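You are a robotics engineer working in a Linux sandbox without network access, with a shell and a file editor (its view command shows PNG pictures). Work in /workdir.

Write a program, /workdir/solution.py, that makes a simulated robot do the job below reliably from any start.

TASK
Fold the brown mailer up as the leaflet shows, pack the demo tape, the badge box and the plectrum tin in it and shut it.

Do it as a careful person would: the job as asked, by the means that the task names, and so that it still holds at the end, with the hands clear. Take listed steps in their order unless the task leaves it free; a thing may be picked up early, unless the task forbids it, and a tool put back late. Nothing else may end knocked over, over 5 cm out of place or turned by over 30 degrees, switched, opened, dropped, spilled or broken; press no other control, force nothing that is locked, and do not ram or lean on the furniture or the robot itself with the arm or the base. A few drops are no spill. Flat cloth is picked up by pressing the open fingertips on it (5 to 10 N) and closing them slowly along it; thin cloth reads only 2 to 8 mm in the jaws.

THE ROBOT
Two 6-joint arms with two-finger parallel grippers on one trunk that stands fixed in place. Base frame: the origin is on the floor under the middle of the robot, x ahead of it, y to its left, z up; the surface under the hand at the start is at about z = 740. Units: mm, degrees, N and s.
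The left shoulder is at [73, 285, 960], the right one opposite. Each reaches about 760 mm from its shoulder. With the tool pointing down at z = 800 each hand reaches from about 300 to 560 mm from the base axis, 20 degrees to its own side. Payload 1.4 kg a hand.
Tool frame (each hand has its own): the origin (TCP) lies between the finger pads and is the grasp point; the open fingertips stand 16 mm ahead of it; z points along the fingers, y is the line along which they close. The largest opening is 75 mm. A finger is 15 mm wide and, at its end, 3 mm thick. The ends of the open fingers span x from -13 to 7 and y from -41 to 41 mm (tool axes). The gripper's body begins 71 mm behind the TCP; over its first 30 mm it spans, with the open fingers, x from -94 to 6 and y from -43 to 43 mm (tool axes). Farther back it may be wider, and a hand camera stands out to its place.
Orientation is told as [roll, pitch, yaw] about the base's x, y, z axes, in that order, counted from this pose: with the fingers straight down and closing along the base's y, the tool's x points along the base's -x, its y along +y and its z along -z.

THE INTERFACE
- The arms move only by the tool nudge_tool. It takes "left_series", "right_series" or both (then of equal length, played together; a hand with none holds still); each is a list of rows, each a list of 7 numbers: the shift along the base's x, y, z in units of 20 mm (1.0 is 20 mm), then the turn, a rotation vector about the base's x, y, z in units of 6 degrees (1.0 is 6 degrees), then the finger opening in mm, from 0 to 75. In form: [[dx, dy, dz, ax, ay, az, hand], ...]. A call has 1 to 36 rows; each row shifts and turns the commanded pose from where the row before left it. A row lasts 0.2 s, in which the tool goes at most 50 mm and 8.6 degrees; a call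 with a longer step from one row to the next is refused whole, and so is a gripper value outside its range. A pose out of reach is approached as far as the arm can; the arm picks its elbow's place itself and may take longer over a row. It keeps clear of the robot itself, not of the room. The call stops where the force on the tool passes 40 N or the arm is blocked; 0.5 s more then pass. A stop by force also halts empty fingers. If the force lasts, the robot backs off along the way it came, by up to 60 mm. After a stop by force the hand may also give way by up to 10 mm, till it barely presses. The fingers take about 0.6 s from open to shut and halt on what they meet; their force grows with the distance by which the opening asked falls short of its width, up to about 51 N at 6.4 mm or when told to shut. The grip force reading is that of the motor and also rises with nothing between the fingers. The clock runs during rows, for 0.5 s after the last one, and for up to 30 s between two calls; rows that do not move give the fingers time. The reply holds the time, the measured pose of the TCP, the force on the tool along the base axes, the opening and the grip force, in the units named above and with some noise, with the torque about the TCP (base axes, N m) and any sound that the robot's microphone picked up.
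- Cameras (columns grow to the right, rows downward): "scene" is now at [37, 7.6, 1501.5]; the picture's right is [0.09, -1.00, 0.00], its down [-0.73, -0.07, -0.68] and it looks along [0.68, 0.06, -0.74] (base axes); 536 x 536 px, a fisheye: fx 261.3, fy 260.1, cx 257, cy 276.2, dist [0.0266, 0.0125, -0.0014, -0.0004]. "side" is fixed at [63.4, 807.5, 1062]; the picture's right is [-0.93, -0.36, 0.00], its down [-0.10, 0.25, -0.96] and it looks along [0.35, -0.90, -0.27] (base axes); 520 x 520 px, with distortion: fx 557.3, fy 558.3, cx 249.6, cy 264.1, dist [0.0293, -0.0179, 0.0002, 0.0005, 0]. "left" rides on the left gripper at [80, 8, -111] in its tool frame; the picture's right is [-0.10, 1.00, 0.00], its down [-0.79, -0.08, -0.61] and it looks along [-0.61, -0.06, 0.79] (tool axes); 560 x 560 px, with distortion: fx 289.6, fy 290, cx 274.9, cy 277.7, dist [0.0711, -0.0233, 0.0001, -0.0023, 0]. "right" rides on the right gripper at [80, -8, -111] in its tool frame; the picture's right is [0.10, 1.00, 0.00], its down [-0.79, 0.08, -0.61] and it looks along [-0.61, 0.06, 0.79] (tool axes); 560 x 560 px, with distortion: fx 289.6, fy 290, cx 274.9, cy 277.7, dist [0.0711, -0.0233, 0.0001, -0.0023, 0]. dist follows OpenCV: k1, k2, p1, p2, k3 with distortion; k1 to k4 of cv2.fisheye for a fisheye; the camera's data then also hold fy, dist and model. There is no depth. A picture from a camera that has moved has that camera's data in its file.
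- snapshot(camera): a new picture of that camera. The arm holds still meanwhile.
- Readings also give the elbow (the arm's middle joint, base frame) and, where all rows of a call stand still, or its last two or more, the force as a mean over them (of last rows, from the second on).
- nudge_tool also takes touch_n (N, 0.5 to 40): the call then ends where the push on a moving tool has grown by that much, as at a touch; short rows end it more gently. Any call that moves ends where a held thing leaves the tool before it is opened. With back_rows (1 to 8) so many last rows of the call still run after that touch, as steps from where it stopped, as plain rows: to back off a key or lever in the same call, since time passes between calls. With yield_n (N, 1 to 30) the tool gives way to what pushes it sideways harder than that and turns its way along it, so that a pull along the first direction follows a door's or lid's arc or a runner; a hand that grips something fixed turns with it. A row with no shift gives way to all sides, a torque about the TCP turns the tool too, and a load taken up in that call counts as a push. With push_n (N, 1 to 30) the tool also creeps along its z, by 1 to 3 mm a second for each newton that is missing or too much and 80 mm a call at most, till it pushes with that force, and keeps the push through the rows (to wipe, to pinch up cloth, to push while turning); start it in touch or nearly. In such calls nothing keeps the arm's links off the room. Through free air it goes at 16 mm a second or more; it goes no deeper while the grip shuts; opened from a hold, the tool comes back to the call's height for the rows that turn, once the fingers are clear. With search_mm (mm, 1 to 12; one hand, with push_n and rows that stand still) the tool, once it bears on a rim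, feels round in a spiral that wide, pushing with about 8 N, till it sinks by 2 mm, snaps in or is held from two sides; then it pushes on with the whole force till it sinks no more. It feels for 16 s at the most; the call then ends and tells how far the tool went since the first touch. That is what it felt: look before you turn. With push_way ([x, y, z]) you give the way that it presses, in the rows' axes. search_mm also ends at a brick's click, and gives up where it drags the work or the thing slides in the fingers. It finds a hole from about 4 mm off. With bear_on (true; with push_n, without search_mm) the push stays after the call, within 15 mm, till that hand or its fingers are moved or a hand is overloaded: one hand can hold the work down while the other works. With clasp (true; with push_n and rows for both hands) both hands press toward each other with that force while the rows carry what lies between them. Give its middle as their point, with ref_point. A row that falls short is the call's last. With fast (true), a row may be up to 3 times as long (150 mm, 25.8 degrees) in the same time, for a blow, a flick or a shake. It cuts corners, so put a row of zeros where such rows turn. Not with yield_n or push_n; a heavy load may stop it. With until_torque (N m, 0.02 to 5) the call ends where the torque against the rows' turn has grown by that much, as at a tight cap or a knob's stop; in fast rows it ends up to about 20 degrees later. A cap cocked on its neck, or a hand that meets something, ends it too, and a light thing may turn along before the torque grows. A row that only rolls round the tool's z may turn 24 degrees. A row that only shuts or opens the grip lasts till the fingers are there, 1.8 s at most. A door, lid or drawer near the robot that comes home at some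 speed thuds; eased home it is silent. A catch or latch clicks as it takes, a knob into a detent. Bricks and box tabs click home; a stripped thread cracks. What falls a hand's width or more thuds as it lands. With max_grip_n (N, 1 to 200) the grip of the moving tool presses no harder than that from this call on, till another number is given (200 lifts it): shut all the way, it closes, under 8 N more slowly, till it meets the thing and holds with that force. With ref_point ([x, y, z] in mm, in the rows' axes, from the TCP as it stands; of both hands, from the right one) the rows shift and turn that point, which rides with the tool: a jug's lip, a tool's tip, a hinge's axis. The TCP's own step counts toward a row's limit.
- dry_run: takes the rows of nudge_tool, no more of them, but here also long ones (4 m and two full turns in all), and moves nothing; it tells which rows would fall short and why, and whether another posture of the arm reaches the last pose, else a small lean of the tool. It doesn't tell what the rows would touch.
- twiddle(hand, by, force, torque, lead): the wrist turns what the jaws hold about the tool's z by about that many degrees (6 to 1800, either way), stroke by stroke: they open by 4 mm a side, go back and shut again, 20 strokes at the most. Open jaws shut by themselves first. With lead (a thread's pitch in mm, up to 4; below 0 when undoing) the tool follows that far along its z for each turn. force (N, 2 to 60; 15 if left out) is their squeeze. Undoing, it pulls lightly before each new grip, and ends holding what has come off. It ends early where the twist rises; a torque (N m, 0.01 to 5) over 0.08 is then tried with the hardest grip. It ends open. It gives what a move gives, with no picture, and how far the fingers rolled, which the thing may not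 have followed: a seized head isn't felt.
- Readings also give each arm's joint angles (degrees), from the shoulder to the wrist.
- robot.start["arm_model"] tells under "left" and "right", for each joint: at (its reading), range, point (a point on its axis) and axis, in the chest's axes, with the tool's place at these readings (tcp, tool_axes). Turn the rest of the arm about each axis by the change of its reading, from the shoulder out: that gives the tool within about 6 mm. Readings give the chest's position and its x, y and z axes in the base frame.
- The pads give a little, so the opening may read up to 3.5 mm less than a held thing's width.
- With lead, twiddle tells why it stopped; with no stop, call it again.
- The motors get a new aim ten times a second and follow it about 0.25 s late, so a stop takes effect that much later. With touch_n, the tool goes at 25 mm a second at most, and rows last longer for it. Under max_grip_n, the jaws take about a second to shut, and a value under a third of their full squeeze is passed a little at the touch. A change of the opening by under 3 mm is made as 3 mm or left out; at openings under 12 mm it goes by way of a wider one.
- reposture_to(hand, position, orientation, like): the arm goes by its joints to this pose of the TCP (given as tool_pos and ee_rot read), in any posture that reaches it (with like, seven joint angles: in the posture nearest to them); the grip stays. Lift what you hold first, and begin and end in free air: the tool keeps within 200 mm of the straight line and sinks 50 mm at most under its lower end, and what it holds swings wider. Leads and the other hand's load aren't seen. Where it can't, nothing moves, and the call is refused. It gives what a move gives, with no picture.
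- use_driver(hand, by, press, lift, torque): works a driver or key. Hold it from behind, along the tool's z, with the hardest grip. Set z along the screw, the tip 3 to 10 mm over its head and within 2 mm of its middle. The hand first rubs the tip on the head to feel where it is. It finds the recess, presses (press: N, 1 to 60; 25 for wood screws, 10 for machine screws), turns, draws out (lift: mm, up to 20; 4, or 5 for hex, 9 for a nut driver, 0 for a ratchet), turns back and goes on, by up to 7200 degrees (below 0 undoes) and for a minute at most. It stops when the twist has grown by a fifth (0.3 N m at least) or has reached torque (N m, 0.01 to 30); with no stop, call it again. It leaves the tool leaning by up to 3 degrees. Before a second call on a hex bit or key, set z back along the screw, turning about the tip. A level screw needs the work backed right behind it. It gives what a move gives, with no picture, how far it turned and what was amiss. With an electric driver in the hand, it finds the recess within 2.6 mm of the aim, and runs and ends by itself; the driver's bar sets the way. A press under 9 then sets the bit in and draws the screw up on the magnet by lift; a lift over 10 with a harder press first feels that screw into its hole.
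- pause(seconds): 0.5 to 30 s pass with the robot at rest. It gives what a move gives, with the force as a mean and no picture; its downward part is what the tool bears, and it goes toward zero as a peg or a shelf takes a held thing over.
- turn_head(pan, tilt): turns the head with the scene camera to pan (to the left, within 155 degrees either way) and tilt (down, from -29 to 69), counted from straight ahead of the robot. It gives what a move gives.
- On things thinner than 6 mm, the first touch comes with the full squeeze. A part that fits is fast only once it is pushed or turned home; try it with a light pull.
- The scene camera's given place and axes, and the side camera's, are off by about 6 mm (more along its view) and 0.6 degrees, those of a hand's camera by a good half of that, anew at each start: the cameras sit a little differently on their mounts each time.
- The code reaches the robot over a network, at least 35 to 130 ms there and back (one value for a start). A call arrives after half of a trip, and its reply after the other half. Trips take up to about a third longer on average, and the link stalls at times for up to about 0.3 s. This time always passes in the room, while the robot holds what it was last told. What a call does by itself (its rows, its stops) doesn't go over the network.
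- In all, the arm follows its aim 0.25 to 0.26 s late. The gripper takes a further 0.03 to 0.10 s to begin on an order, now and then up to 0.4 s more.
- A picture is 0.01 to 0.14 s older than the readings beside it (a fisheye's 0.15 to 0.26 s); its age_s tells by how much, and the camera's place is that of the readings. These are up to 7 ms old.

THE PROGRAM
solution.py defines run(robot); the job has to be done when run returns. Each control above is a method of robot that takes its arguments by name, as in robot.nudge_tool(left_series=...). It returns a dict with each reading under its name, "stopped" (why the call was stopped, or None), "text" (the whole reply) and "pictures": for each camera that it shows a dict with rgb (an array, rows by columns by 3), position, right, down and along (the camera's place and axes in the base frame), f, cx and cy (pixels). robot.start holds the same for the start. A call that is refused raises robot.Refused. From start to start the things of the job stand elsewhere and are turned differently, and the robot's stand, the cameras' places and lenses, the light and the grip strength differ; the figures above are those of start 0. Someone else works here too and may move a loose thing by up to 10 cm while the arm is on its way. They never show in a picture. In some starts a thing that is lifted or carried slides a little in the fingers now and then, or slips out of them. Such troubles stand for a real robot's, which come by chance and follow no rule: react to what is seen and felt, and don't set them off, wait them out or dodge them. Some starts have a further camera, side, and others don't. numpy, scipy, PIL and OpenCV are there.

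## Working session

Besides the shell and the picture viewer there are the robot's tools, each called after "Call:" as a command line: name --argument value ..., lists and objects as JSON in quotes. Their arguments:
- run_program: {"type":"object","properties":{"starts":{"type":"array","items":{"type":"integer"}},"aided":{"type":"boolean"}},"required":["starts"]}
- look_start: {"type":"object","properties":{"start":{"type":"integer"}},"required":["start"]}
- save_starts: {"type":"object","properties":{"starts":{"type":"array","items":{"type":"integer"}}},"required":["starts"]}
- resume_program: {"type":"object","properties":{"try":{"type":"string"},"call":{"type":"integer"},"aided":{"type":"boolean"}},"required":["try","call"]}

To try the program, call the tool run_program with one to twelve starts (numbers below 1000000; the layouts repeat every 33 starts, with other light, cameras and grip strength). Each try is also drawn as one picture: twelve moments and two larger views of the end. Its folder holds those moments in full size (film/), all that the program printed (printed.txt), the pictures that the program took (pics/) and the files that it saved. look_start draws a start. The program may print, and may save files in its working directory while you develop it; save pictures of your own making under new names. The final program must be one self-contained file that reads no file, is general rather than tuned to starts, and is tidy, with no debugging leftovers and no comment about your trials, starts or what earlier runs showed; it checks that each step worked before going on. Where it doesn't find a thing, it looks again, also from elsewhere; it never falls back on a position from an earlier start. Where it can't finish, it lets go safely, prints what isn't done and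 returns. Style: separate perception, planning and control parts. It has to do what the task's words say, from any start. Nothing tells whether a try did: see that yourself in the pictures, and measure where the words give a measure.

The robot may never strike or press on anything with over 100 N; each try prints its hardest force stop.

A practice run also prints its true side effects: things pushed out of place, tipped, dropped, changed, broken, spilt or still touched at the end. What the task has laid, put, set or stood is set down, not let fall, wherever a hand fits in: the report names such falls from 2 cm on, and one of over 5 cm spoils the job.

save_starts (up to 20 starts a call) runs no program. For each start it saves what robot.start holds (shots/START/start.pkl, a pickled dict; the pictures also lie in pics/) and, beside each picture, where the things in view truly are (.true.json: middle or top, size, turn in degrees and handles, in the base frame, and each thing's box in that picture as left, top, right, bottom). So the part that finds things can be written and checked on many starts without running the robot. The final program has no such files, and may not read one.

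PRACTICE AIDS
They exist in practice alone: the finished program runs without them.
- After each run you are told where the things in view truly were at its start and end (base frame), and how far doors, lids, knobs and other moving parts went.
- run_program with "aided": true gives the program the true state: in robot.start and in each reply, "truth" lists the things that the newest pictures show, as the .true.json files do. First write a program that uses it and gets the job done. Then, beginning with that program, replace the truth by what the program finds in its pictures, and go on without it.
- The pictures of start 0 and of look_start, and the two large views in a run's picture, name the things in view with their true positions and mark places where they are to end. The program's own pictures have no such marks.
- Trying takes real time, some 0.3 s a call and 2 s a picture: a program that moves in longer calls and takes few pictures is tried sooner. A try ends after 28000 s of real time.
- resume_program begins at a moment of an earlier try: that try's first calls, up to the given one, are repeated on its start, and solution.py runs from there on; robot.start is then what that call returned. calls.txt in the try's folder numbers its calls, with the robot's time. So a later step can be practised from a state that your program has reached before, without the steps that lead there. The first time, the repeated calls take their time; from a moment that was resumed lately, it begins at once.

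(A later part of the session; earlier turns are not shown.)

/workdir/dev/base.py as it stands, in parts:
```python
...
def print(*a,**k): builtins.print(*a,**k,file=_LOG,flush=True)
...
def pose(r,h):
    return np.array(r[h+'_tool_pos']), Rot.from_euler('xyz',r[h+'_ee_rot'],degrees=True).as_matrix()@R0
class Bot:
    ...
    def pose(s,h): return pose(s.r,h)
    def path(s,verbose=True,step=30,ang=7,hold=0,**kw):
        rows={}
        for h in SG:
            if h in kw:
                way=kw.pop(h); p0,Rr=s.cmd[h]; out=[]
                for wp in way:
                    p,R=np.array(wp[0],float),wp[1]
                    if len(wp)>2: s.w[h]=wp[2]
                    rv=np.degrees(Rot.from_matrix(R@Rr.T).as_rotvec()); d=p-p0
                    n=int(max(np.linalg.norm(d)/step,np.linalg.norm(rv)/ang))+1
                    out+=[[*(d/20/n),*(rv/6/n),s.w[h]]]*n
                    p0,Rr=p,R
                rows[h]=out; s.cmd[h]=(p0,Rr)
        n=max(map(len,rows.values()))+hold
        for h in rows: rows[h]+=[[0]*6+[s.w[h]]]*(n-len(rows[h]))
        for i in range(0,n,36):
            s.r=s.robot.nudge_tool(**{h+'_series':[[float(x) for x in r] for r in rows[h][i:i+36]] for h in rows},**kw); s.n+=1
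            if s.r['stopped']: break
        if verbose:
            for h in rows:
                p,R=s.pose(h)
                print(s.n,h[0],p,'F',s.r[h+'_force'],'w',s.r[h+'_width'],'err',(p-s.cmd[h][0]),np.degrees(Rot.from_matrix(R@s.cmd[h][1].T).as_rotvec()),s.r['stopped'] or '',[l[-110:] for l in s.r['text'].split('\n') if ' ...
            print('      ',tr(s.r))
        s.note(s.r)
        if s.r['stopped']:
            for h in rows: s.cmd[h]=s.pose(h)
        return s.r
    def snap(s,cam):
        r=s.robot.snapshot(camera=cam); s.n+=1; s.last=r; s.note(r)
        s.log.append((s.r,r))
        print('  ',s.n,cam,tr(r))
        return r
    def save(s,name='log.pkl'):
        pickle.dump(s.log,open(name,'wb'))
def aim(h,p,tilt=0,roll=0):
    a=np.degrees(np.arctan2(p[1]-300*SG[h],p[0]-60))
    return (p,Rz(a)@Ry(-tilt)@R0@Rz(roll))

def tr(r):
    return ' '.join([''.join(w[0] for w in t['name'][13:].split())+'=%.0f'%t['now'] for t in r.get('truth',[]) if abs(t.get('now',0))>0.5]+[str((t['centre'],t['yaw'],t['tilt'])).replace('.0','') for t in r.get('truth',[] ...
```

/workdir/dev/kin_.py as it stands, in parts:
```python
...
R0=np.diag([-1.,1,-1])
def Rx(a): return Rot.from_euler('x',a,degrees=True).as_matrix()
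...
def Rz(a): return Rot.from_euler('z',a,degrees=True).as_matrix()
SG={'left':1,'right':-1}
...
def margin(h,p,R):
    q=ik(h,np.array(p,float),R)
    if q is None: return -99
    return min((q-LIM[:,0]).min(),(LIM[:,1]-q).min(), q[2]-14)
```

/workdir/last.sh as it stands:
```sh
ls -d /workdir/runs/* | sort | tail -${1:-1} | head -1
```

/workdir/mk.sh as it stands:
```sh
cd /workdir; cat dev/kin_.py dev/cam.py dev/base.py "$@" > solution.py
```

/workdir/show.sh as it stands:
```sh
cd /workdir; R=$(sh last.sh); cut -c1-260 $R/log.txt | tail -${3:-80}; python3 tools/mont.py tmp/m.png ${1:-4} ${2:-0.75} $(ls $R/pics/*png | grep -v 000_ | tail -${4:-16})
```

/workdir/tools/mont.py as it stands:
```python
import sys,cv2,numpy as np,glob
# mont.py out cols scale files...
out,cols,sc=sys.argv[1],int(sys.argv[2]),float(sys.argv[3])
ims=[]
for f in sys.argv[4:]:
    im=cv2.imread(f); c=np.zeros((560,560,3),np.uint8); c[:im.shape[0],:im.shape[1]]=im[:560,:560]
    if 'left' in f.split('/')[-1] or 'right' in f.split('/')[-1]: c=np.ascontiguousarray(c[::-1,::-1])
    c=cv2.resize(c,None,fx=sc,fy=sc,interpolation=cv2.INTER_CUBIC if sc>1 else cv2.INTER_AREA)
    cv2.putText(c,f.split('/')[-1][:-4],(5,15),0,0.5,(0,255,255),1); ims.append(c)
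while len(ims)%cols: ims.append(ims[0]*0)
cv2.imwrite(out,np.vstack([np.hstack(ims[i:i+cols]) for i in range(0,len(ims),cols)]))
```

Call:
run_program --starts '[31]' --aided true

```text
start 31: the program ran to its end; ended at 62 s after 44 calls; force stops 1, the hardest at 40 N; side effects: mo box is still touched; picture: runs/008_start31/film.png
truly, at the start (base frame, mm): brown mailer middle [425.0, -23.0, 741.0], turned -86.0 degrees; demo tape middle [535.0, 317.0, 775.0], turned -55.0 degrees; brown mailer inside top [429.0, -23.0, 743.0], turned -86.0 degrees; badge box middle [358.0, -341.0, 749.0], turned 90.0 degrees; plectrum tin middle [563.0, -209.0, 748.0], turned 96.0 degrees; brown mailer left front ear middle [326.0, 82.0, 741.0], turned to -0.0 degrees (shut 90.0, open 0.0); brown mailer left outer wall middle [416.0, 104.0, 741.0], turned to -0.0 degrees (shut 90.0, open 0.0); brown mailer left wall top middle [413.0, 144.0, 741.0], turned to 0.0 degrees (shut 90.0, open 0.0); brown mailer front wall middle [333.0, -30.0, 741.0], turned to -0.0 degrees (shut 90.0, open 0.0); brown mailer left inner wall middle [410.0, 183.0, 741.0], turned to 0.0 degrees (shut 90.0, open 0.0); brown mailer right front ear middle [342.0, -142.0, 741.0], turned to -0.0 degrees (shut 90.0, open 0.0); brown mailer right inner wall middle [441.0, -229.0, 741.0], turned to 0.0 degrees (shut 90.0, open 0.0); brown mailer right wall top middle [438.0, -190.0, 741.0], turned to 0.0 degrees (shut 90.0, open 0.0); brown mailer right outer wall middle [435.0, -150.0, 741.0], turned to -0.0 degrees (shut 90.0, open 0.0); brown mailer left back ear middle [508.0, 96.0, 741.0], turned to 0.0 degrees (shut 90.0, open 0.0); brown mailer back wall middle [518.0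, -16.0, 741.0], turned to -0.0 degrees (shut 90.0, open 0.0)
truly, at the end (base frame, mm): brown mailer middle [433.0, -25.0, 742.0], turned -84.0 degrees; demo tape middle [535.0, 317.0, 775.0], turned -55.0 degrees; brown mailer inside top [437.0, -25.0, 743.0], turned -84.0 degrees; badge box middle [358.0, -341.0, 749.0], turned 90.0 degrees; plectrum tin middle [563.0, -209.0, 748.0], turned 96.0 degrees; brown mailer left outer wall middle [419.0, 101.0, 742.0], turned to 0.0 degrees (shut 90.0, open 0.0); brown mailer left back ear middle [512.0, 97.0, 742.0], turned to 0.0 degrees (shut 90.0, open 0.0); brown mailer back wall middle [526.0, -15.0, 741.0], turned to 0.0 degrees (shut 90.0, open 0.0); brown mailer front wall middle [341.0, -35.0, 742.0], turned to -0.0 degrees (shut 90.0, open 0.0); brown mailer right front ear middle [354.0, -147.0, 742.0], turned to 0.0 degrees (shut 90.0, open 0.0); brown mailer left wall top middle [415.0, 141.0, 742.0], turned to -0.0 degrees (shut 90.0, open 0.0); brown mailer left front ear middle [330.0, 77.0, 742.0], turned to 0.0 degrees (shut 90.0, open 0.0); brown mailer right outer wall middle [447.0, -152.0, 742.0], turned to 0.0 degrees (shut 90.0, open 0.0); brown mailer left inner wall middle [410.0, 180.0, 742.0], turned to -0.0 degrees (shut 90.0, open 0.0); brown mailer left lid wing middle [604.0, 101.0, 742.0], turned to 0.0 degrees (shut 90.0, open 0.0); brown mailer right wall top middle [451.0, -192.0, 742.0], turned to -0.0 degrees (shut 90.0, open 0.0)
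truly, parts that move: brown mailer left front ear turns from 90 (shut) to 0 (open) degrees: -0 at the start, -0 to -0 on the way, 0 at the end; brown mailer left outer wall turns from 90 (shut) to 0 (open) degrees: -0 at the start, -0 to -0 on the way, 0 at the end; brown mailer left wall top turns from 90 (shut) to 0 (open) degrees: 0 at the start, 0 to 0 on the way, -0 at the end; brown mailer front wall turns from 90 (shut) to 0 (open) degrees: -0 at the start, -0 to -0 on the way, -0 at the end; brown mailer left inner wall turns from 90 (shut) to 0 (open) degrees: 0 at the start, 0 to 0 on the way, -0 at the end; brown mailer right front ear turns from 90 (shut) to 0 (open) degrees: -0 at the start, -0 to -0 on the way, 0 at the end; brown mailer right inner wall turns from 90 (shut) to 0 (open) degrees: 0 at the start, 0 to 0 on the way, 0 at the end; brown mailer right wall top turns from 90 (shut) to 0 (open) degrees: 0 at the start, 0 to 0 on the way, -0 at the end
```

```bash
sh /workdir/show.sh 4 0.6
```

```text
5 r [321.6 -75.1 767.5] F [-0.8, -0.1, 4.6] w 75.0 err [3.2 1.5 8.6] [ 0.5 -0.3  0.2]  
       ([426, -23, 741], -86, 0)
6 r [325.4 -76.7 765.3] F [-4.7, -1.0, 5.5] w 75.0 err [-15.   -1.6   5.4] [-0.7  2.5  0.4]  
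       ([426, -23, 741], -86, 0)
   7 right ([426, -23, 741], -86, 0)
tip [  51.7 -132.6   -3.4] 38 41
8 r [333.6 -77.6 768.5] F [-2.0, -0.3, 0.3] w 75.0 err [-8.1 -2.6 -5. ] [-0.2  1.7  0.2]  
       ([427, -24, 741], -85, 0)
9 r [338.  -75.7 775.5] F [-1.6, 0.9, -0.5] w 75.0 err [-6.2 -0.9 -7.3] [-0.1  1.2  0.2]  
       ([427, -24, 741], -85, 0)
10 r [342.  -75.2 783.9] F [-0.6, 0.4, 0.1] w 75.0 err [-6.2 -0.6 -7.5] [-0.2  1.2  0.2]  
       ([427, -24, 741], -85, 0)
   11 right ([427, -24, 741], -85, 0)
12 r [324.8 -75.1 803.9] F [1.6, 1.3, -0.5] w 75.0 err [ 2.5  1.3 -2.5] [0.2 0.2 0.2]  
       ([427, -24, 741], -85, 0)
TILT 30
[ 0.5  0.  -0.9] [-24.8  -1.7 -32.9] 43.893300718155416
13 r [320.  -79.1 788.9] F [0.8, 1.0, 1.0] w 75.0 err [1.3 1.5 4. ] [0.5 0.2 0.1]  
       ([427, -24, 741], -85, 0)
   14 right ([427, -24, 741], -85, 0)
tip [  53.5 -127.9   13.7] n 95 116 true-read [ 6.1 -4.6 -2.4] [-1.9  0.7 -2.2]
15 r [315.4 -77.2 777.2] F [-0.6, -0.7, 2.1] w 75.0 err [3.  0.3 7.1] [ 0.1 -0.4  0.2]  
       ([427, -24, 741], -85, 0)
16 r [320.2 -78.3 775.7] F [-6.7, -1.1, 9.4] w 75.0 err [-14.1  -2.3   4.6] [-1.   1.8  1. ]  
       ([427, -24, 741], -85, 0)
   17 right ([427, -24, 741], -85, 0)
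tip [  51.3 -130.6    1.5] 56 73
18 r [330.5 -77.8 779.6] F [-0.6, 0.3, -1.0] w 75.0 err [-5.2 -1.9 -5.1] [-0.2  1.2  0.4]  
       ([430, -25, 741], -84, 0)
19 r [333.8 -76.9 787.7] F [-0.6, 0.2, -1.1] w 75.0 err [-4.3 -1.2 -6.3] [-0.2  0.9  0.3]  
       ([430, -25, 741], -84, 0)
20 r [337.7 -76.4 796.2] F [-0.2, -0.3, -0.3] w 75.0 err [-4.5 -1.  -6.4] [-0.3  0.9  0.2]  
       ([430, -25, 741], -84, 0)
   21 right ([430, -25, 741], -84, 0)
22 r [318.2 -74.8 814.8] F [1.9, 1.2, 0.0] w 75.0 err [ 1.9  2.5 -2.8] [0.2 0.3 0.2]  
       ([430, -25, 741], -84, 0)
TILT 5
[ 0.1  0.  -1. ] [-36.4  -2.5 -19.3] 56.14097116538274
23 r [331.2 -78.2 778.1] F [-0.2, 1.4, 1.0] w 75.0 err [1.  1.6 6.8] [ 0.  -1.9  0. ]  
       ([430, -25, 741], -84, 0)
   24 right ([430, -25, 741], -84, 0)
tip [  49.5 -134.8    7.5] n 59 67 true-read [ -1.5  -1.1 -10.1] [ 0.4  0.8 -2.9]
25 r [332.4 -77.1 770.5] F [-0.2, -0.8, 0.9] w 75.0 err [1.4 3.  7.8] [ 0.1 -2.   0. ]  
       ([430, -25, 741], -84, 0)
26 r [332.7 -78.5 769.1] F [-1.3, -0.1, 0.3] w 75.0 err [-20.3   0.1   5.4] [-0.1 -1.8  0. ]  ['oached as far as the arm can: row 2 (row 2: the arm would meet the other arm; short by 4.0 mm and 0.0 degrees)']
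       ([430, -25, 741], -84, 0)
   27 right ([430, -25, 741], -84, 0)
tip [  41.7 -136.6  -18.3] 32 36
28 r [333.1 -79.4 769.3] F [-1.3, -0.2, 0.1] w 75.0 err [-21.2  -0.9  -8. ] [-0.2 -1.7  0. ]  
       ([430, -25, 741], -84, 0)
29 r [333.2 -79.4 769.3] F [-1.6, -0.4, 0.3] w 75.0 err [-23.6  -1.1 -17.2] [-0.2 -1.7  0. ]  
       ([430, -25, 741], -84, 0)
30 r [333.3 -79.3 769.3] F [-1.1, 0.1, 0.4] w 75.0 err [-27.5  -1.2 -25.9] [-0.1 -1.7  0. ]  
       ([430, -25, 741], -84, 0)
   31 right ([430, -25, 741], -84, 0)
32 r [310.1 -82.  780.4] F [2.0, 0.5, -0.8] w 75.0 err [-24.8  -2.1 -29.8] [-0.3 -1.3  0.1]  
       ([430, -25, 741], -84, 0)
TILT 45
[ 0.7  0.  -0.7] [-15.5  -1.1 -38.2] 34.61607924408625
33 r [283.4 -79.8 788.4] F [-0.1, 0.8, 0.5] w 75.0 err [-25.9   1.4  -1.8] [ 0.8 -0.8  0.1]  ["ed as far as the arm can: row 7 (row 7: the arm would meet the robot's body; short by 10.0 mm and 0.0 degrees)"]
       ([430, -25, 741], -84, 0)
   34 right ([430, -25, 741], -84, 0)
tip [  47.7 -153.8    8.5] n 150 171 true-read [ 6.5 -0.9 -1.5] [-1.7  0.2 -2.7]
35 r [293.3 -81.8 783.8] F [-7.8, -0.2, 9.5] w 75.0 err [-35.9   0.4   3.1] [-0.5 -1.2  1.3]  
       ([430, -26, 741], -84, 0)
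36 r [299.9 -78.7 784.3] F [-0.5, 0.3, 1.6] w 75.0 err [-51.2   1.9   2.6] [-1.  -0.9  2.2] stopped in row 5 (right hand): the force on the tool passed its limit at 40 N (the readings are from after the stop); the commanded pose is now the measured one 
       ([430, -26, 741], -84, 0)
   37 right ([430, -26, 741], -84, 0)
tip [  47.6 -140.8    5.4] 122 141
38 r [350.8 -82.9 795.4] F [-0.9, -0.3, 0.2] w 75.0 err [-1.7 -2.4  0.1] [-0.1 -0.3 -0.2]  
       ([433, -25, 742], -84, 0)
39 r [352.1 -83.9 800. ] F [-1.2, 0.5, -0.5] w 75.0 err [-2.9 -3.5 -4.5] [-0.8  0.1 -0.2]  
       ([433, -25, 742], -84, 0)
40 r [356.  -84.5 807.8] F [-0.7, 0.1, -0.6] w 75.0 err [-3.  -4.4 -5.4] [-0.9  0.2 -0.2]  
       ([433, -25, 742], -84, 0)
   41 right ([433, -25, 742], -84, 0)
42 r [335.6 -81.5 823.7] F [0.7, 1.8, -1.3] w 75.0 err [ 2.5  0.4 -4.5] [-0.1  0.5  0.2]  
       ([433, -25, 742], -84, 0)
([433, -25, 742], -84, 0)
   43 side ([433, -25, 742], -84, 0)
```

View /workdir/tmp/m.png

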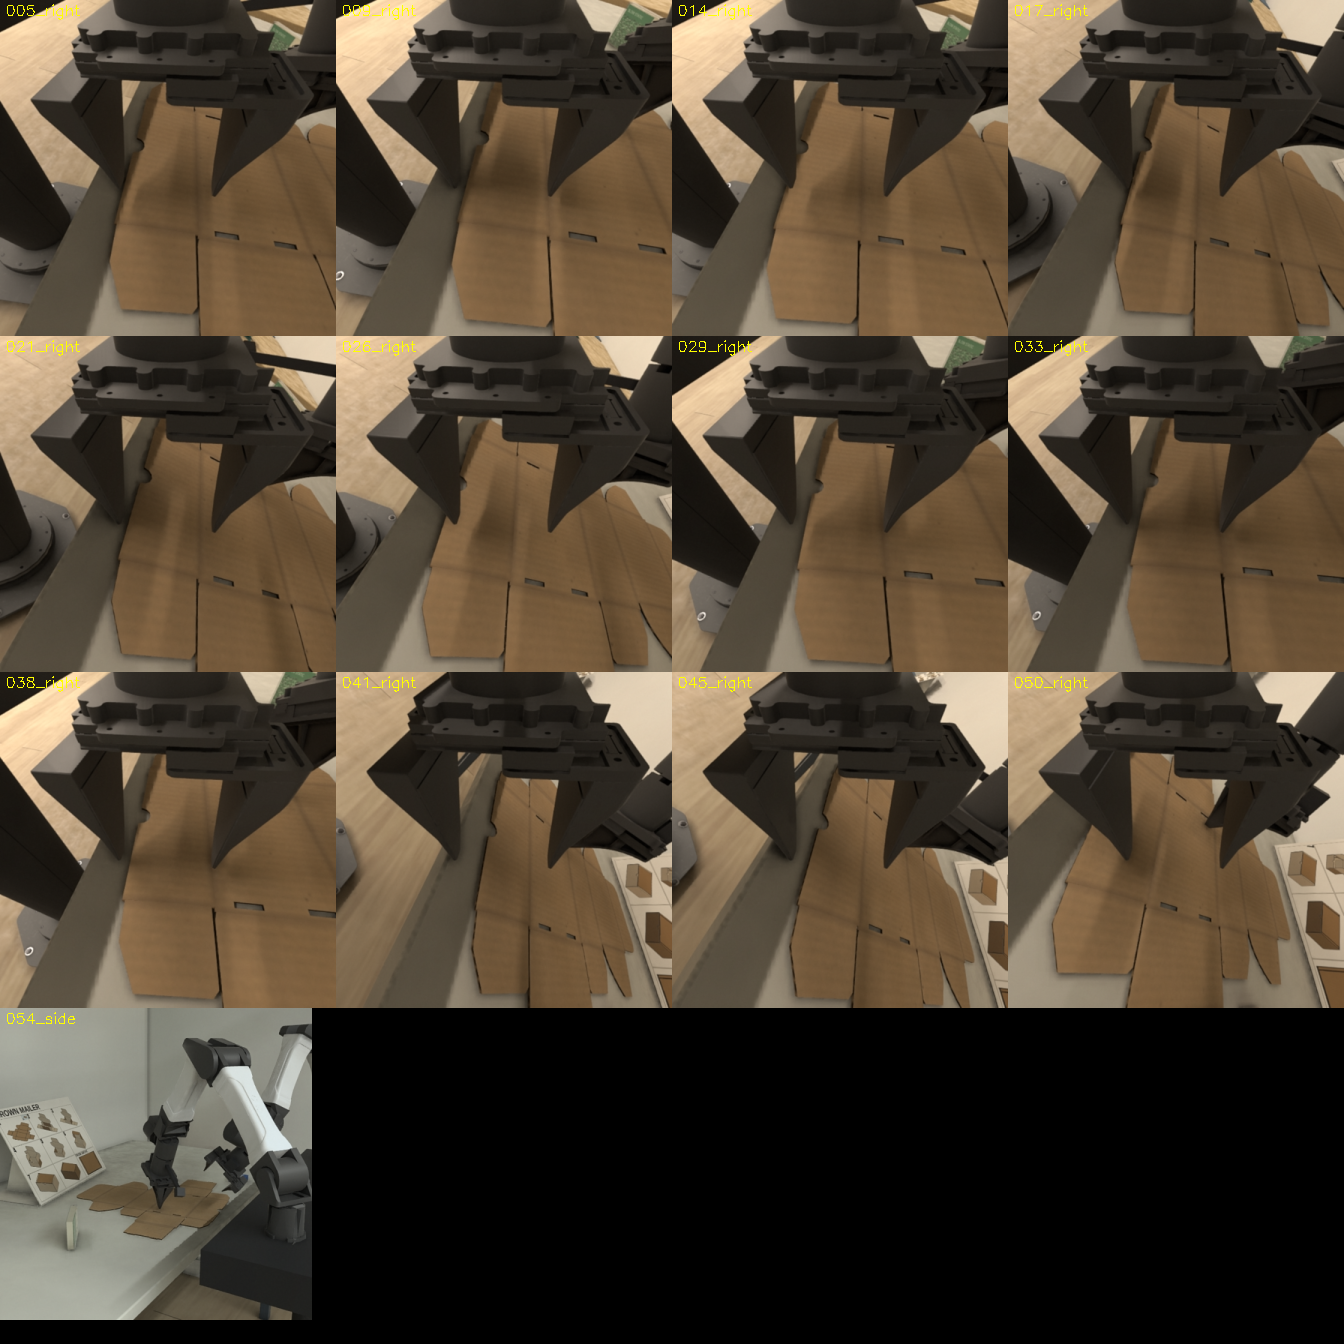

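```bash
cd /workdir; python3 - <<'E'
s=open('dev/base.py').read()
s=s.replace("""            print('      ',tr(s.r))\n""","")
s=s.replace("s.r['stopped'] or '',[l","tr(s.r),(s.r['stopped'] or '')[:60],[l")
s=s.replace("print(s.n,h[0],p,'F',s.r[h+'_force'],'w',s.r[h+'_width'],'err',(p-s.cmd[h][0]),np.degrees(Rot.from_matrix(R@s.cmd[h][1].T).as_rotvec()),","print(s.n,h[0],p,'F',np.array(s.r[h+'_force']),'e',(p-s.cmd[h][0]),")
open('dev/base.py','w').write(s)
E
cat > dev/e1.py <<'E'
def run(robot):
    b=Bot(robot)
    m=b.T['brown mailer']; B=Rz(m['yaw']); o=np.array([*m['centre'][:2],740.])
    W=lambda x,y,z: o+B@[x,y,z]
    RL=aim('left',W(-50,0,0),20)[1]
    def at(p,R,t=[0,0,16]): return (p-R@t,R)
    b.path(left=[(*at(W(-60,0,60),RL),0),at(W(-60,0,15),RL)])
    b.path(left=[at(W(-60,0,-28),RL)],hold=3,step=4)
    tip=np.array([0,-37.5,16.])
    for tilt,push in [(8,25),(18,25)]:
        print('TILT',tilt)
        RR=Rz(m['yaw']+90)@Rx(tilt)@R0
        b.path(right=[(*at(W(250,0,60),RR,tip),75),at(W(250,0,25),RR,tip)],step=15)
        b.snap('right')
        d=np.array([0,-5,0])
        A=lambda y,z: at(W(y,0,z)-d,RR,tip)
        b.path(right=[A(250,0)],hold=2,step=4)
        b.snap('right')
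        for x in [235,225,215,205]: b.path(right=[A(x,0)],hold=1,step=4)
        b.snap('right')
        for z in [2,4,6,8,10,13,16,20,25]:
            b.path(right=[A(205,z)],hold=1,step=3); t=b.T['right inner wall']; print('      ',t['now'],t['handles'])
        b.snap('right')
        b.path(right=[A(270,30)],hold=1)
    b.snap('side')
    b.save()
E
sh mk.sh dev/flat.py dev/e1.py
```

```text
(no output)
```

Call:
run_program --starts '[31]' --aided true

```text
start 31: the program ran to its end; ended at 49 s after 43 calls; force stops 0; side effects: mo box is still touched; picture: runs/009_start31/film.png
truly, at the start (base frame, mm): brown mailer middle [425.0, -23.0, 741.0], turned -86.0 degrees; demo tape middle [535.0, 317.0, 775.0], turned -55.0 degrees; brown mailer inside top [429.0, -23.0, 743.0], turned -86.0 degrees; badge box middle [358.0, -341.0, 749.0], turned 90.0 degrees; plectrum tin middle [563.0, -209.0, 748.0], turned 96.0 degrees; brown mailer left front ear middle [326.0, 82.0, 741.0], turned to -0.0 degrees (shut 90.0, open 0.0); brown mailer left outer wall middle [416.0, 104.0, 741.0], turned to -0.0 degrees (shut 90.0, open 0.0); brown mailer left wall top middle [413.0, 144.0, 741.0], turned to 0.0 degrees (shut 90.0, open 0.0); brown mailer front wall middle [333.0, -30.0, 741.0], turned to -0.0 degrees (shut 90.0, open 0.0); brown mailer left inner wall middle [410.0, 183.0, 741.0], turned to 0.0 degrees (shut 90.0, open 0.0); brown mailer right front ear middle [342.0, -142.0, 741.0], turned to -0.0 degrees (shut 90.0, open 0.0); brown mailer right inner wall middle [441.0, -229.0, 741.0], turned to 0.0 degrees (shut 90.0, open 0.0); brown mailer right wall top middle [438.0, -190.0, 741.0], turned to 0.0 degrees (shut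 90.0, open 0.0); brown mailer right outer wall middle [435.0, -150.0, 741.0], turned to -0.0 degrees (shut 90.0, open 0.0); brown mailer left back ear middle [508.0, 96.0, 741.0], turned to 0.0 degrees (shut 90.0, open 0.0); brown mailer back wall middle [518.0, -16.0, 741.0], turned to -0.0 degrees (shut 90.0, open 0.0)
truly, at the end (base frame, mm): brown mailer middle [426.0, -24.0, 741.0], turned -86.0 degrees; demo tape middle [535.0, 317.0, 775.0], turned -55.0 degrees; brown mailer inside top [430.0, -24.0, 743.0], turned -86.0 degrees; badge box middle [358.0, -341.0, 749.0], turned 90.0 degrees; plectrum tin middle [563.0, -209.0, 748.0], turned 96.0 degrees; brown mailer right inner wall middle [441.0, -230.0, 741.0], turned to 0.0 degrees (shut 90.0, open 0.0); brown mailer left outer wall middle [417.0, 103.0, 741.0], turned to 0.0 degrees (shut 90.0, open 0.0); brown mailer right wall top middle [438.0, -191.0, 741.0], turned to -0.0 degrees (shut 90.0, open 0.0); brown mailer left wall top middle [414.0, 143.0, 742.0], turned to -0.0 degrees (shut 90.0, open 0.0); brown mailer left back ear middle [509.0, 95.0, 742.0], turned to 0.0 degrees (shut 90.0, open 0.0); brown mailer left front ear middle [327.0, 82.0, 742.0], turned to 0.0 degrees (shut 90.0, open 0.0); brown mailer back wall middle [519.0, -17.0, 741.0], turned to 0.0 degrees (shut 90.0, open 0.0); brown mailer right outer wall middle [435.0, -151.0, 741.0], turned to -0.0 degrees (shut 90.0, open 0.0); brown mailer front wall middle [334.0, -31.0, 741.0], turned to 0.0 degrees (shut 90.0, open 0.0); brown mailer left inner wall middle [411.0, 182.0, 742.0], turned to -0.0 degrees (shut 90.0, open 0.0); brown mailer right front ear middle [343.0, -143.0, 742.0], turned to -0.0 degrees (shut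 90.0, open 0.0)
truly, parts that move: brown mailer left front ear turns from 90 (shut) to 0 (open) degrees: -0 at the start, -0 to -0 on the way, 0 at the end; brown mailer left outer wall turns from 90 (shut) to 0 (open) degrees: -0 at the start, -0 to -0 on the way, 0 at the end; brown mailer left wall top turns from 90 (shut) to 0 (open) degrees: 0 at the start, 0 to 0 on the way, -0 at the end; brown mailer front wall turns from 90 (shut) to 0 (open) degrees: -0 at the start, -0 to -0 on the way, 0 at the end; brown mailer left inner wall turns from 90 (shut) to 0 (open) degrees: 0 at the start, 0 to 0 on the way, -0 at the end; brown mailer right front ear turns from 90 (shut) to 0 (open) degrees: -0 at the start, -0 to -0 on the way, -0 at the end; brown mailer right inner wall turns from 90 (shut) to 0 (open) degrees: 0 at the start, 0 to 0 on the way, 0 at the end; brown mailer right wall top turns from 90 (shut) to 0 (open) degrees: 0 at the start, 0 to 0 on the way, -0 at the end
```

```bash
sh /workdir/show.sh 4 0.6 80 8
```

```text
1 l [419.5  39.7 777.3] F [ 0.4 -0.6 -0.7] e [ 3.1 -0.5  7.3] ([425, -23, 741], -86, 0)  
2 l [420.2  39.  759.9] F [-4.2  3.5 16.5] e [ 3.8 -1.2 32.9] ([425, -23, 741], -86, 0)  
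TILT 8
3 r [ 443.8 -237.   792.7] F [-0.5  0.2  0.9] e [3.8 0.6 6.6] ([425, -23, 741], -86, 0)  
   4 right ([425, -23, 741], -86, 0)
5 r [ 443.2 -235.4  766.8] F [0.5 0.3 0.5] e [ 3.2 -2.8  5.7] ([426, -23, 741], -86, 0)  
   6 right ([426, -23, 741], -86, 0)
7 r [ 441.8 -221.6  766. ] F [0.8 0.2 0. ] e [ 2.8 -4.   4.9] ([426, -23, 741], -86, 0)  
8 r [ 438.9 -212.1  764.2] F [-0.8 -0.1  1.1] e [ 0.6 -4.5  3.1] ([426, -23, 741], -86, 0)  
9 r [ 436.5 -202.   763.6] F [-2.1 -0.7 -0.2] e [-1.1 -4.3  2.5] ([426, -23, 741], -86, 0)  
10 r [ 435.8 -192.8  763.4] F [-1.4 -0.3  0.1] e [-1.1 -5.1  2.3] ([426, -24, 741], -86, 0)  
   11 right ([426, -24, 741], -86, 0)
12 r [ 436.8 -192.1  764.1] F [-1.  -0.1 -0.2] e [-0.1 -4.4  1. ] ([426, -24, 741], -86, 0)  
       -0.0 [[443.0, -258.0, 741.0]]
13 r [ 436.7 -192.2  764.3] F [-1.3 -1.3 -0.2] e [-0.2 -4.5 -0.8] ([426, -24, 741], -86, 0)  
       -0.0 [[443.0, -258.0, 741.0]]
14 r [ 436.5 -192.   764.5] F [-0.6 -0.4  0.5] e [-0.4 -4.3 -2.6] ([426, -24, 741], -86, 0)  
       -0.0 [[443.0, -258.0, 741.0]]
15 r [ 435.7 -191.9  764.8] F [-0.7 -0.5 -1.5] e [-1.2 -4.2 -4.3] ([426, -24, 741], -86, 0)  
       -0.0 [[443.0, -258.0, 741.0]]
16 r [ 435.  -192.   765.8] F [-1.1  0.  -1.1] e [-1.9 -4.3 -5.3] ([426, -24, 741], -86, 0)  
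       -0.0 [[443.0, -258.0, 741.0]]
17 r [ 433.4 -192.3  766.3] F [-0.2 -0.4 -0.4] e [-3.5 -4.6 -7.8] ([426, -24, 741], -86, 0)  
       -0.0 [[443.0, -258.0, 741.0]]
18 r [ 433.3 -192.3  768.8] F [ 0.9  0.3 -0.8] e [-3.6 -4.6 -8.3] ([426, -24, 741], -86, 0)  
       -0.0 [[443.0, -258.0, 741.0]]
19 r [ 433.  -192.4  772. ] F [ 0.   0.2 -1.2] e [-3.9 -4.7 -9.1] ([426, -24, 741], -86, 0)  
       -0.0 [[443.0, -258.0, 741.0]]
20 r [ 432.5 -192.1  776.7] F [-0.4 -0.1 -1. ] e [-4.4 -4.4 -9.4] ([426, -24, 741], -86, 0)  
       -0.0 [[443.0, -258.0, 741.0]]
   21 right ([426, -24, 741], -86, 0)
22 r [ 440.8 -251.9  785.4] F [ 1.1  1.1 -0.8] e [-0.6  0.6 -5.7] ([426, -24, 741], -86, 0)  
TILT 18
23 r [ 443.9 -241.5  797.4] F [-0.3  0.6  1. ] e [3.6 0.2 5.6] ([426, -24, 741], -86, 0)  
   24 right ([426, -24, 741], -86, 0)
25 r [ 444.  -239.5  771.9] F [-0.5  0.1  0.4] e [ 3.7 -2.8  5.1] ([426, -24, 741], -86, 0)  
   26 right ([426, -24, 741], -86, 0)
27 r [ 441.9 -225.7  769.9] F [-0.1  0.  -0.1] e [ 2.7 -3.9  3.1] ([426, -24, 741], -86, 0)  
28 r [ 441.7 -216.4  769.9] F [-0.4 -0.7  1. ] e [ 3.1 -4.6  3.1] ([426, -24, 741], -86, 0)  
29 r [ 440.8 -207.2  769.8] F [ 0.2 -1.  -0.4] e [ 2.9 -5.4  3. ] ([426, -24, 741], -86, 0)  
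30 r [ 439.5 -196.3  769.6] F [-0.3 -0.5  0.8] e [ 2.3 -4.4  2.8] ([426, -24, 741], -86, 0)  
   31 right ([426, -24, 741], -86, 0)
32 r [ 439.4 -196.3  769.7] F [ 0.1 -1.1  0.9] e [ 2.2 -4.4  0.9] ([426, -24, 741], -86, 0)  
       0.0 [[443.0, -258.0, 741.0]]
33 r [ 439.2 -196.3  769.9] F [ 0.  -0.6  0.5] e [ 2.  -4.4 -0.9] ([426, -24, 741], -86, 0)  
       0.0 [[443.0, -258.0, 741.0]]
34 r [ 439.  -196.6  770.3] F [-0.9  0.5 -0.6] e [ 1.8 -4.7 -2.5] ([426, -24, 741], -86, 0)  
       0.0 [[443.0, -258.0, 741.0]]
35 r [ 438.5 -196.6  770.5] F [ 0.   0.6 -0.6] e [ 1.3 -4.7 -4.3] ([426, -24, 741], -86, 0)  
       0.0 [[443.0, -258.0, 741.0]]
36 r [ 437.1 -196.6  770.7] F [-0.5  0.  -0.3] e [-0.1 -4.7 -6.1] ([426, -24, 741], -86, 0)  
       0.0 [[443.0, -258.0, 741.0]]
37 r [ 436.2 -196.7  771.1] F [ 1.5  0.4 -0.9] e [-1.  -4.8 -8.7] ([426, -24, 741], -86, 0)  
       0.0 [[443.0, -258.0, 741.0]]
38 r [ 436.4 -196.7  774.7] F [ 0.7 -0.6 -0.9] e [-0.8 -4.8 -8.1] ([426, -24, 741], -86, 0)  
       0.0 [[443.0, -258.0, 741.0]]
39 r [ 434.1 -196.8  777.5] F [-0.1  0.6  0.1] e [-3.1 -4.9 -9.3] ([426, -24, 741], -86, 0)  
       0.0 [[443.0, -258.0, 741.0]]
40 r [ 433.9 -196.9  782.3] F [ 1.2 -0.7 -1.5] e [-3.3 -5.  -9.5] ([426, -24, 741], -86, 0)  
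       0.0 [[443.0, -258.0, 741.0]]
   41 right ([426, -24, 741], -86, 0)
42 r [ 438. -258.  791.] F [-0.6  0.1 -0.4] e [-3.7 -1.3 -5.8] ([426, -24, 741], -86, 0)  
   43 side ([426, -24, 741], -86, 0)
```

View /workdir/tmp/m.png

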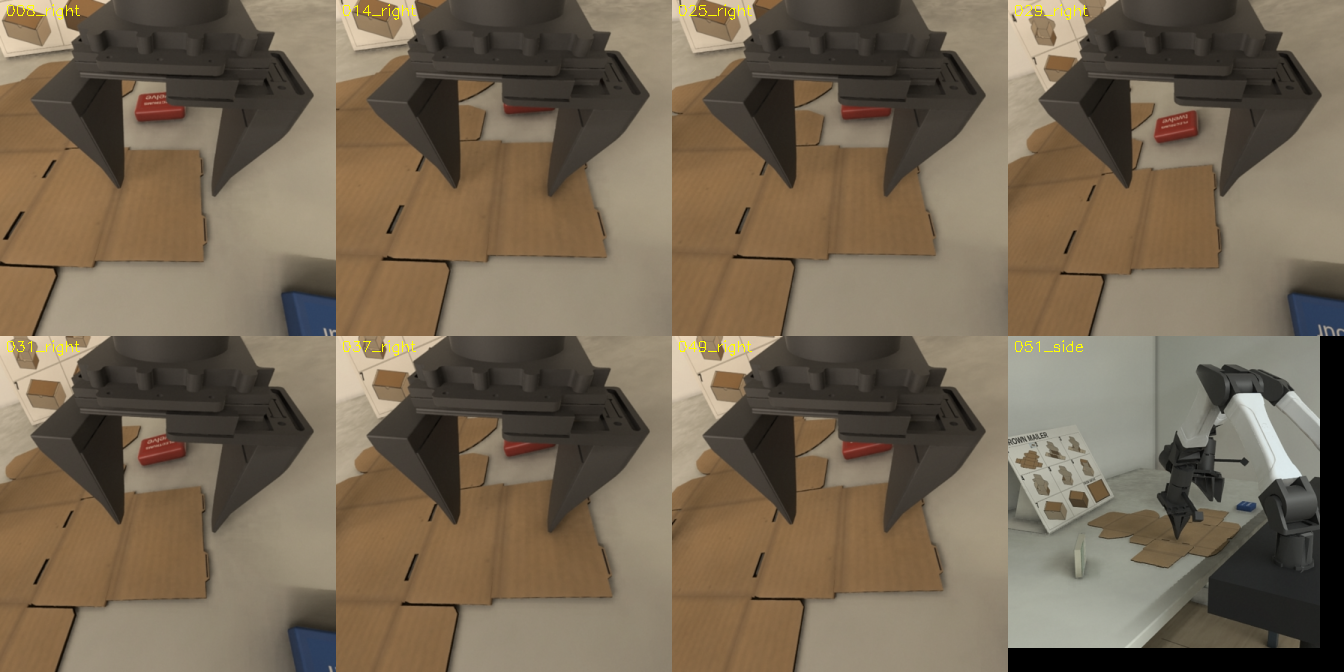

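```bash
cd /workdir; cat > dev/e2.py <<'E'
def run(robot):
    b=Bot(robot); rng=np.random.default_rng(1)
    m=b.T['brown mailer']; B=Rz(m['yaw']); o=np.array([*m['centre'][:2],740.])
    rec=[]
    b.path(left=[aim('left',[250,420,980])],right=[aim('right',[250,-420,980])])
    for h in SG:
        s=SG[h]; n=0
        b.path(**{h:[aim(h,[360,150*s,900],10)]})
        while n<30:
            p=np.array([rng.uniform(300,470),o[1]+s*rng.uniform(-30,190),rng.uniform(800,870)])
            R=Rx(rng.uniform(-25,25))@aim(h,p,rng.uniform(-10,25),rng.uniform(-70,70))[1]
            if margin(h,p,R)<8 or (p+R@[90,0,-120])[0]<215: continue
            d=R@[-0.3,0,0.95]; hit=p+R@[80,0,-111]; hit=hit+d*(740-hit[2])/d[2]
            if np.linalg.norm(hit-o)>130: continue
            n+=1; c0=b.cmd[h]
            r=b.path(**{h:[(p,R)]},hold=2)
            if 'reach' in r['text']: b.cmd[h]=b.pose(h); continue
            pic=b.snap(h)['pictures'][h]
            rec.append(dict(h=h,c0=c0,cmd=(p,R),r={k:v for k,v in r.items() if k not in('truth','pictures','text')},pic=pic,m=m))
        b.path(**{h:[aim(h,[360,150*s,900],10),aim(h,[250,420*s,980])]})
    pickle.dump(rec,open('rec.pkl','wb'))
E
sh mk.sh dev/flat.py dev/e2.py
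```

```text
(no output)
```

Call:
run_program --starts '[31,21]' --aided true

```text
start 31: the program ran to its end; ended at 186 s after 125 calls; force stops 0; side effects: none; picture: runs/010_start31/film.png
truly, at the start (base frame, mm): brown mailer middle [425.0, -23.0, 741.0], turned -86.0 degrees; demo tape middle [535.0, 317.0, 775.0], turned -55.0 degrees; brown mailer inside top [429.0, -23.0, 743.0], turned -86.0 degrees; badge box middle [358.0, -341.0, 749.0], turned 90.0 degrees; plectrum tin middle [563.0, -209.0, 748.0], turned 96.0 degrees; brown mailer left front ear middle [326.0, 82.0, 741.0], turned to -0.0 degrees (shut 90.0, open 0.0); brown mailer left outer wall middle [416.0, 104.0, 741.0], turned to -0.0 degrees (shut 90.0, open 0.0); brown mailer left wall top middle [413.0, 144.0, 741.0], turned to 0.0 degrees (shut 90.0, open 0.0); brown mailer front wall middle [333.0, -30.0, 741.0], turned to -0.0 degrees (shut 90.0, open 0.0); brown mailer left inner wall middle [410.0, 183.0, 741.0], turned to 0.0 degrees (shut 90.0, open 0.0); brown mailer right front ear middle [342.0, -142.0, 741.0], turned to -0.0 degrees (shut 90.0, open 0.0); brown mailer right inner wall middle [441.0, -229.0, 741.0], turned to 0.0 degrees (shut 90.0, open 0.0); brown mailer right wall top middle [438.0, -190.0, 741.0], turned to 0.0 degrees (shut 90.0, open 0.0); brown mailer right outer wall middle [435.0, -150.0, 741.0], turned to -0.0 degrees (shut 90.0, open 0.0); brown mailer left back ear middle [508.0, 96.0, 741.0], turned to 0.0 degrees (shut 90.0, open 0.0); brown mailer back wall middle [518.0, -16.0, 741.0], turned to -0.0 degrees (shut 90.0, open 0.0)
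truly, at the end (base frame, mm): brown mailer middle [425.0, -23.0, 741.0], turned -86.0 degrees; demo tape middle [535.0, 317.0, 775.0], turned -55.0 degrees; brown mailer inside top [429.0, -23.0, 743.0], turned -86.0 degrees; badge box middle [358.0, -341.0, 749.0], turned 90.0 degrees; plectrum tin middle [563.0, -209.0, 748.0], turned 96.0 degrees; brown mailer right inner wall middle [441.0, -229.0, 741.0], turned to 0.0 degrees (shut 90.0, open 0.0); brown mailer left inner wall middle [410.0, 183.0, 741.0], turned to 0.0 degrees (shut 90.0, open 0.0); brown mailer right front ear middle [342.0, -142.0, 741.0], turned to -0.0 degrees (shut 90.0, open 0.0); brown mailer right wall top middle [438.0, -190.0, 741.0], turned to 0.0 degrees (shut 90.0, open 0.0); brown mailer left wall top middle [413.0, 144.0, 741.0], turned to 0.0 degrees (shut 90.0, open 0.0); brown mailer right outer wall middle [435.0, -150.0, 741.0], turned to -0.0 degrees (shut 90.0, open 0.0); brown mailer left front ear middle [326.0, 82.0, 741.0], turned to -0.0 degrees (shut 90.0, open 0.0); brown mailer left outer wall middle [416.0, 104.0, 741.0], turned to -0.0 degrees (shut 90.0, open 0.0)
truly, parts that move: brown mailer left front ear turns from 90 (shut) to 0 (open) degrees: -0 at the start, -0 to -0 on the way, -0 at the end; brown mailer left outer wall turns from 90 (shut) to 0 (open) degrees: -0 at the start, -0 to -0 on the way, -0 at the end; brown mailer left wall top turns from 90 (shut) to 0 (open) degrees: 0 at the start, 0 to 0 on the way, 0 at the end; brown mailer front wall turns from 90 (shut) to 0 (open) degrees: -0 at the start, -0 to -0 on the way, -0 at the end; brown mailer left inner wall turns from 90 (shut) to 0 (open) degrees: 0 at the start, 0 to 0 on the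 way, 0 at the end; brown mailer right front ear turns from 90 (shut) to 0 (open) degrees: -0 at the start, -0 to -0 on the way, -0 at the end; brown mailer right inner wall turns from 90 (shut) to 0 (open) degrees: 0 at the start, 0 to 0 on the way, 0 at the end; brown mailer right wall top turns from 90 (shut) to 0 (open) degrees: 0 at the start, 0 to 0 on the way, 0 at the end

start 21: the program ran to its end; ended at 179 s after 125 calls; force stops 0; side effects: none; picture: runs/010_start21/film.png
truly, at the start (base frame, mm): brown mailer middle [340.0, 2.0, 741.0], turned -103.0 degrees; demo tape middle [452.0, 256.0, 775.0], turned -68.0 degrees; brown mailer inside top [344.0, 1.0, 743.0], turned -103.0 degrees; badge box middle [449.0, -215.0, 749.0], turned -70.0 degrees; plectrum tin middle [525.0, -346.0, 748.0], turned -16.0 degrees; brown mailer left outer wall middle [369.0, 126.0, 741.0], turned to -0.0 degrees (shut 90.0, open 0.0); brown mailer left front ear middle [276.0, 132.0, 741.0], turned to -0.0 degrees (shut 90.0, open 0.0); brown mailer left wall top middle [378.0, 165.0, 741.0], turned to 0.0 degrees (shut 90.0, open 0.0); brown mailer front wall middle [250.0, 23.0, 741.0], turned to -0.0 degrees (shut 90.0, open 0.0); brown mailer right inner wall middle [294.0, -199.0, 741.0], turned to 0.0 degrees (shut 90.0, open 0.0); brown mailer left inner wall middle [387.0, 203.0, 741.0], turned to 0.0 degrees (shut 90.0, open 0.0); brown mailer right wall top middle [303.0, -161.0, 741.0], turned to 0.0 degrees (shut 90.0, open 0.0); brown mailer left back ear middle [455.0, 91.0, 741.0], turned to 0.0 degrees (shut 90.0, open 0.0); brown mailer right outer wall middle [312.0, -122.0, 741.0], turned to -0.0 degrees (shut 90.0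, open 0.0); brown mailer right back ear middle [404.0, -128.0, 741.0], turned to 0.0 degrees (shut 90.0, open 0.0); brown mailer back wall middle [431.0, -19.0, 741.0], turned to -0.0 degrees (shut 90.0, open 0.0)
truly, at the end (base frame, mm): brown mailer middle [340.0, 2.0, 741.0], turned -103.0 degrees; demo tape middle [452.0, 256.0, 775.0], turned -68.0 degrees; brown mailer inside top [344.0, 1.0, 743.0], turned -103.0 degrees; badge box middle [449.0, -215.0, 749.0], turned -70.0 degrees; plectrum tin middle [525.0, -346.0, 748.0], turned -16.0 degrees; brown mailer right inner wall middle [294.0, -199.0, 741.0], turned to 0.0 degrees (shut 90.0, open 0.0); brown mailer left inner wall middle [387.0, 203.0, 741.0], turned to 0.0 degrees (shut 90.0, open 0.0); brown mailer right wall top middle [303.0, -161.0, 741.0], turned to 0.0 degrees (shut 90.0, open 0.0); brown mailer left wall top middle [378.0, 165.0, 741.0], turned to 0.0 degrees (shut 90.0, open 0.0); brown mailer left front ear middle [276.0, 132.0, 741.0], turned to -0.0 degrees (shut 90.0, open 0.0); brown mailer right outer wall middle [312.0, -122.0, 741.0], turned to -0.0 degrees (shut 90.0, open 0.0); brown mailer left outer wall middle [369.0, 126.0, 741.0], turned to -0.0 degrees (shut 90.0, open 0.0); brown mailer right back ear middle [404.0, -128.0, 741.0], turned to 0.0 degrees (shut 90.0, open 0.0); brown mailer right front ear middle [226.0, -87.0, 741.0], turned to -0.0 degrees (shut 90.0, open 0.0); brown mailer right lid wing middle [496.0, -143.0, 741.0], turned to 0.0 degrees (shut 90.0, open 0.0); brown mailer left back ear middle [455.0, 91.0, 741.0], turned to 0.0 degrees (shut 90.0, open 0.0)
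truly, parts that move: brown mailer left outer wall turns from 90 (shut) to 0 (open) degrees: -0 at the start, -0 to -0 on the way, -0 at the end; brown mailer left front ear turns from 90 (shut) to 0 (open) degrees: -0 at the start, -0 to -0 on the way, -0 at the end; brown mailer left wall top turns from 90 (shut) to 0 (open) degrees: 0 at the start, 0 to 0 on the way, 0 at the end; brown mailer front wall turns from 90 (shut) to 0 (open) degrees: -0 at the start, -0 to -0 on the way, -0 at the end; brown mailer right inner wall turns from 90 (shut) to 0 (open) degrees: 0 at the start, 0 to 0 on the way, 0 at the end; brown mailer left inner wall turns from 90 (shut) to 0 (open) degrees: 0 at the start, 0 to 0 on the way, 0 at the end; brown mailer right wall top turns from 90 (shut) to 0 (open) degrees: 0 at the start, 0 to 0 on the way, 0 at the end; brown mailer left back ear turns from 90 (shut) to 0 (open) degrees: 0 at the start, 0 to 0 on the way, 0 at the end
```

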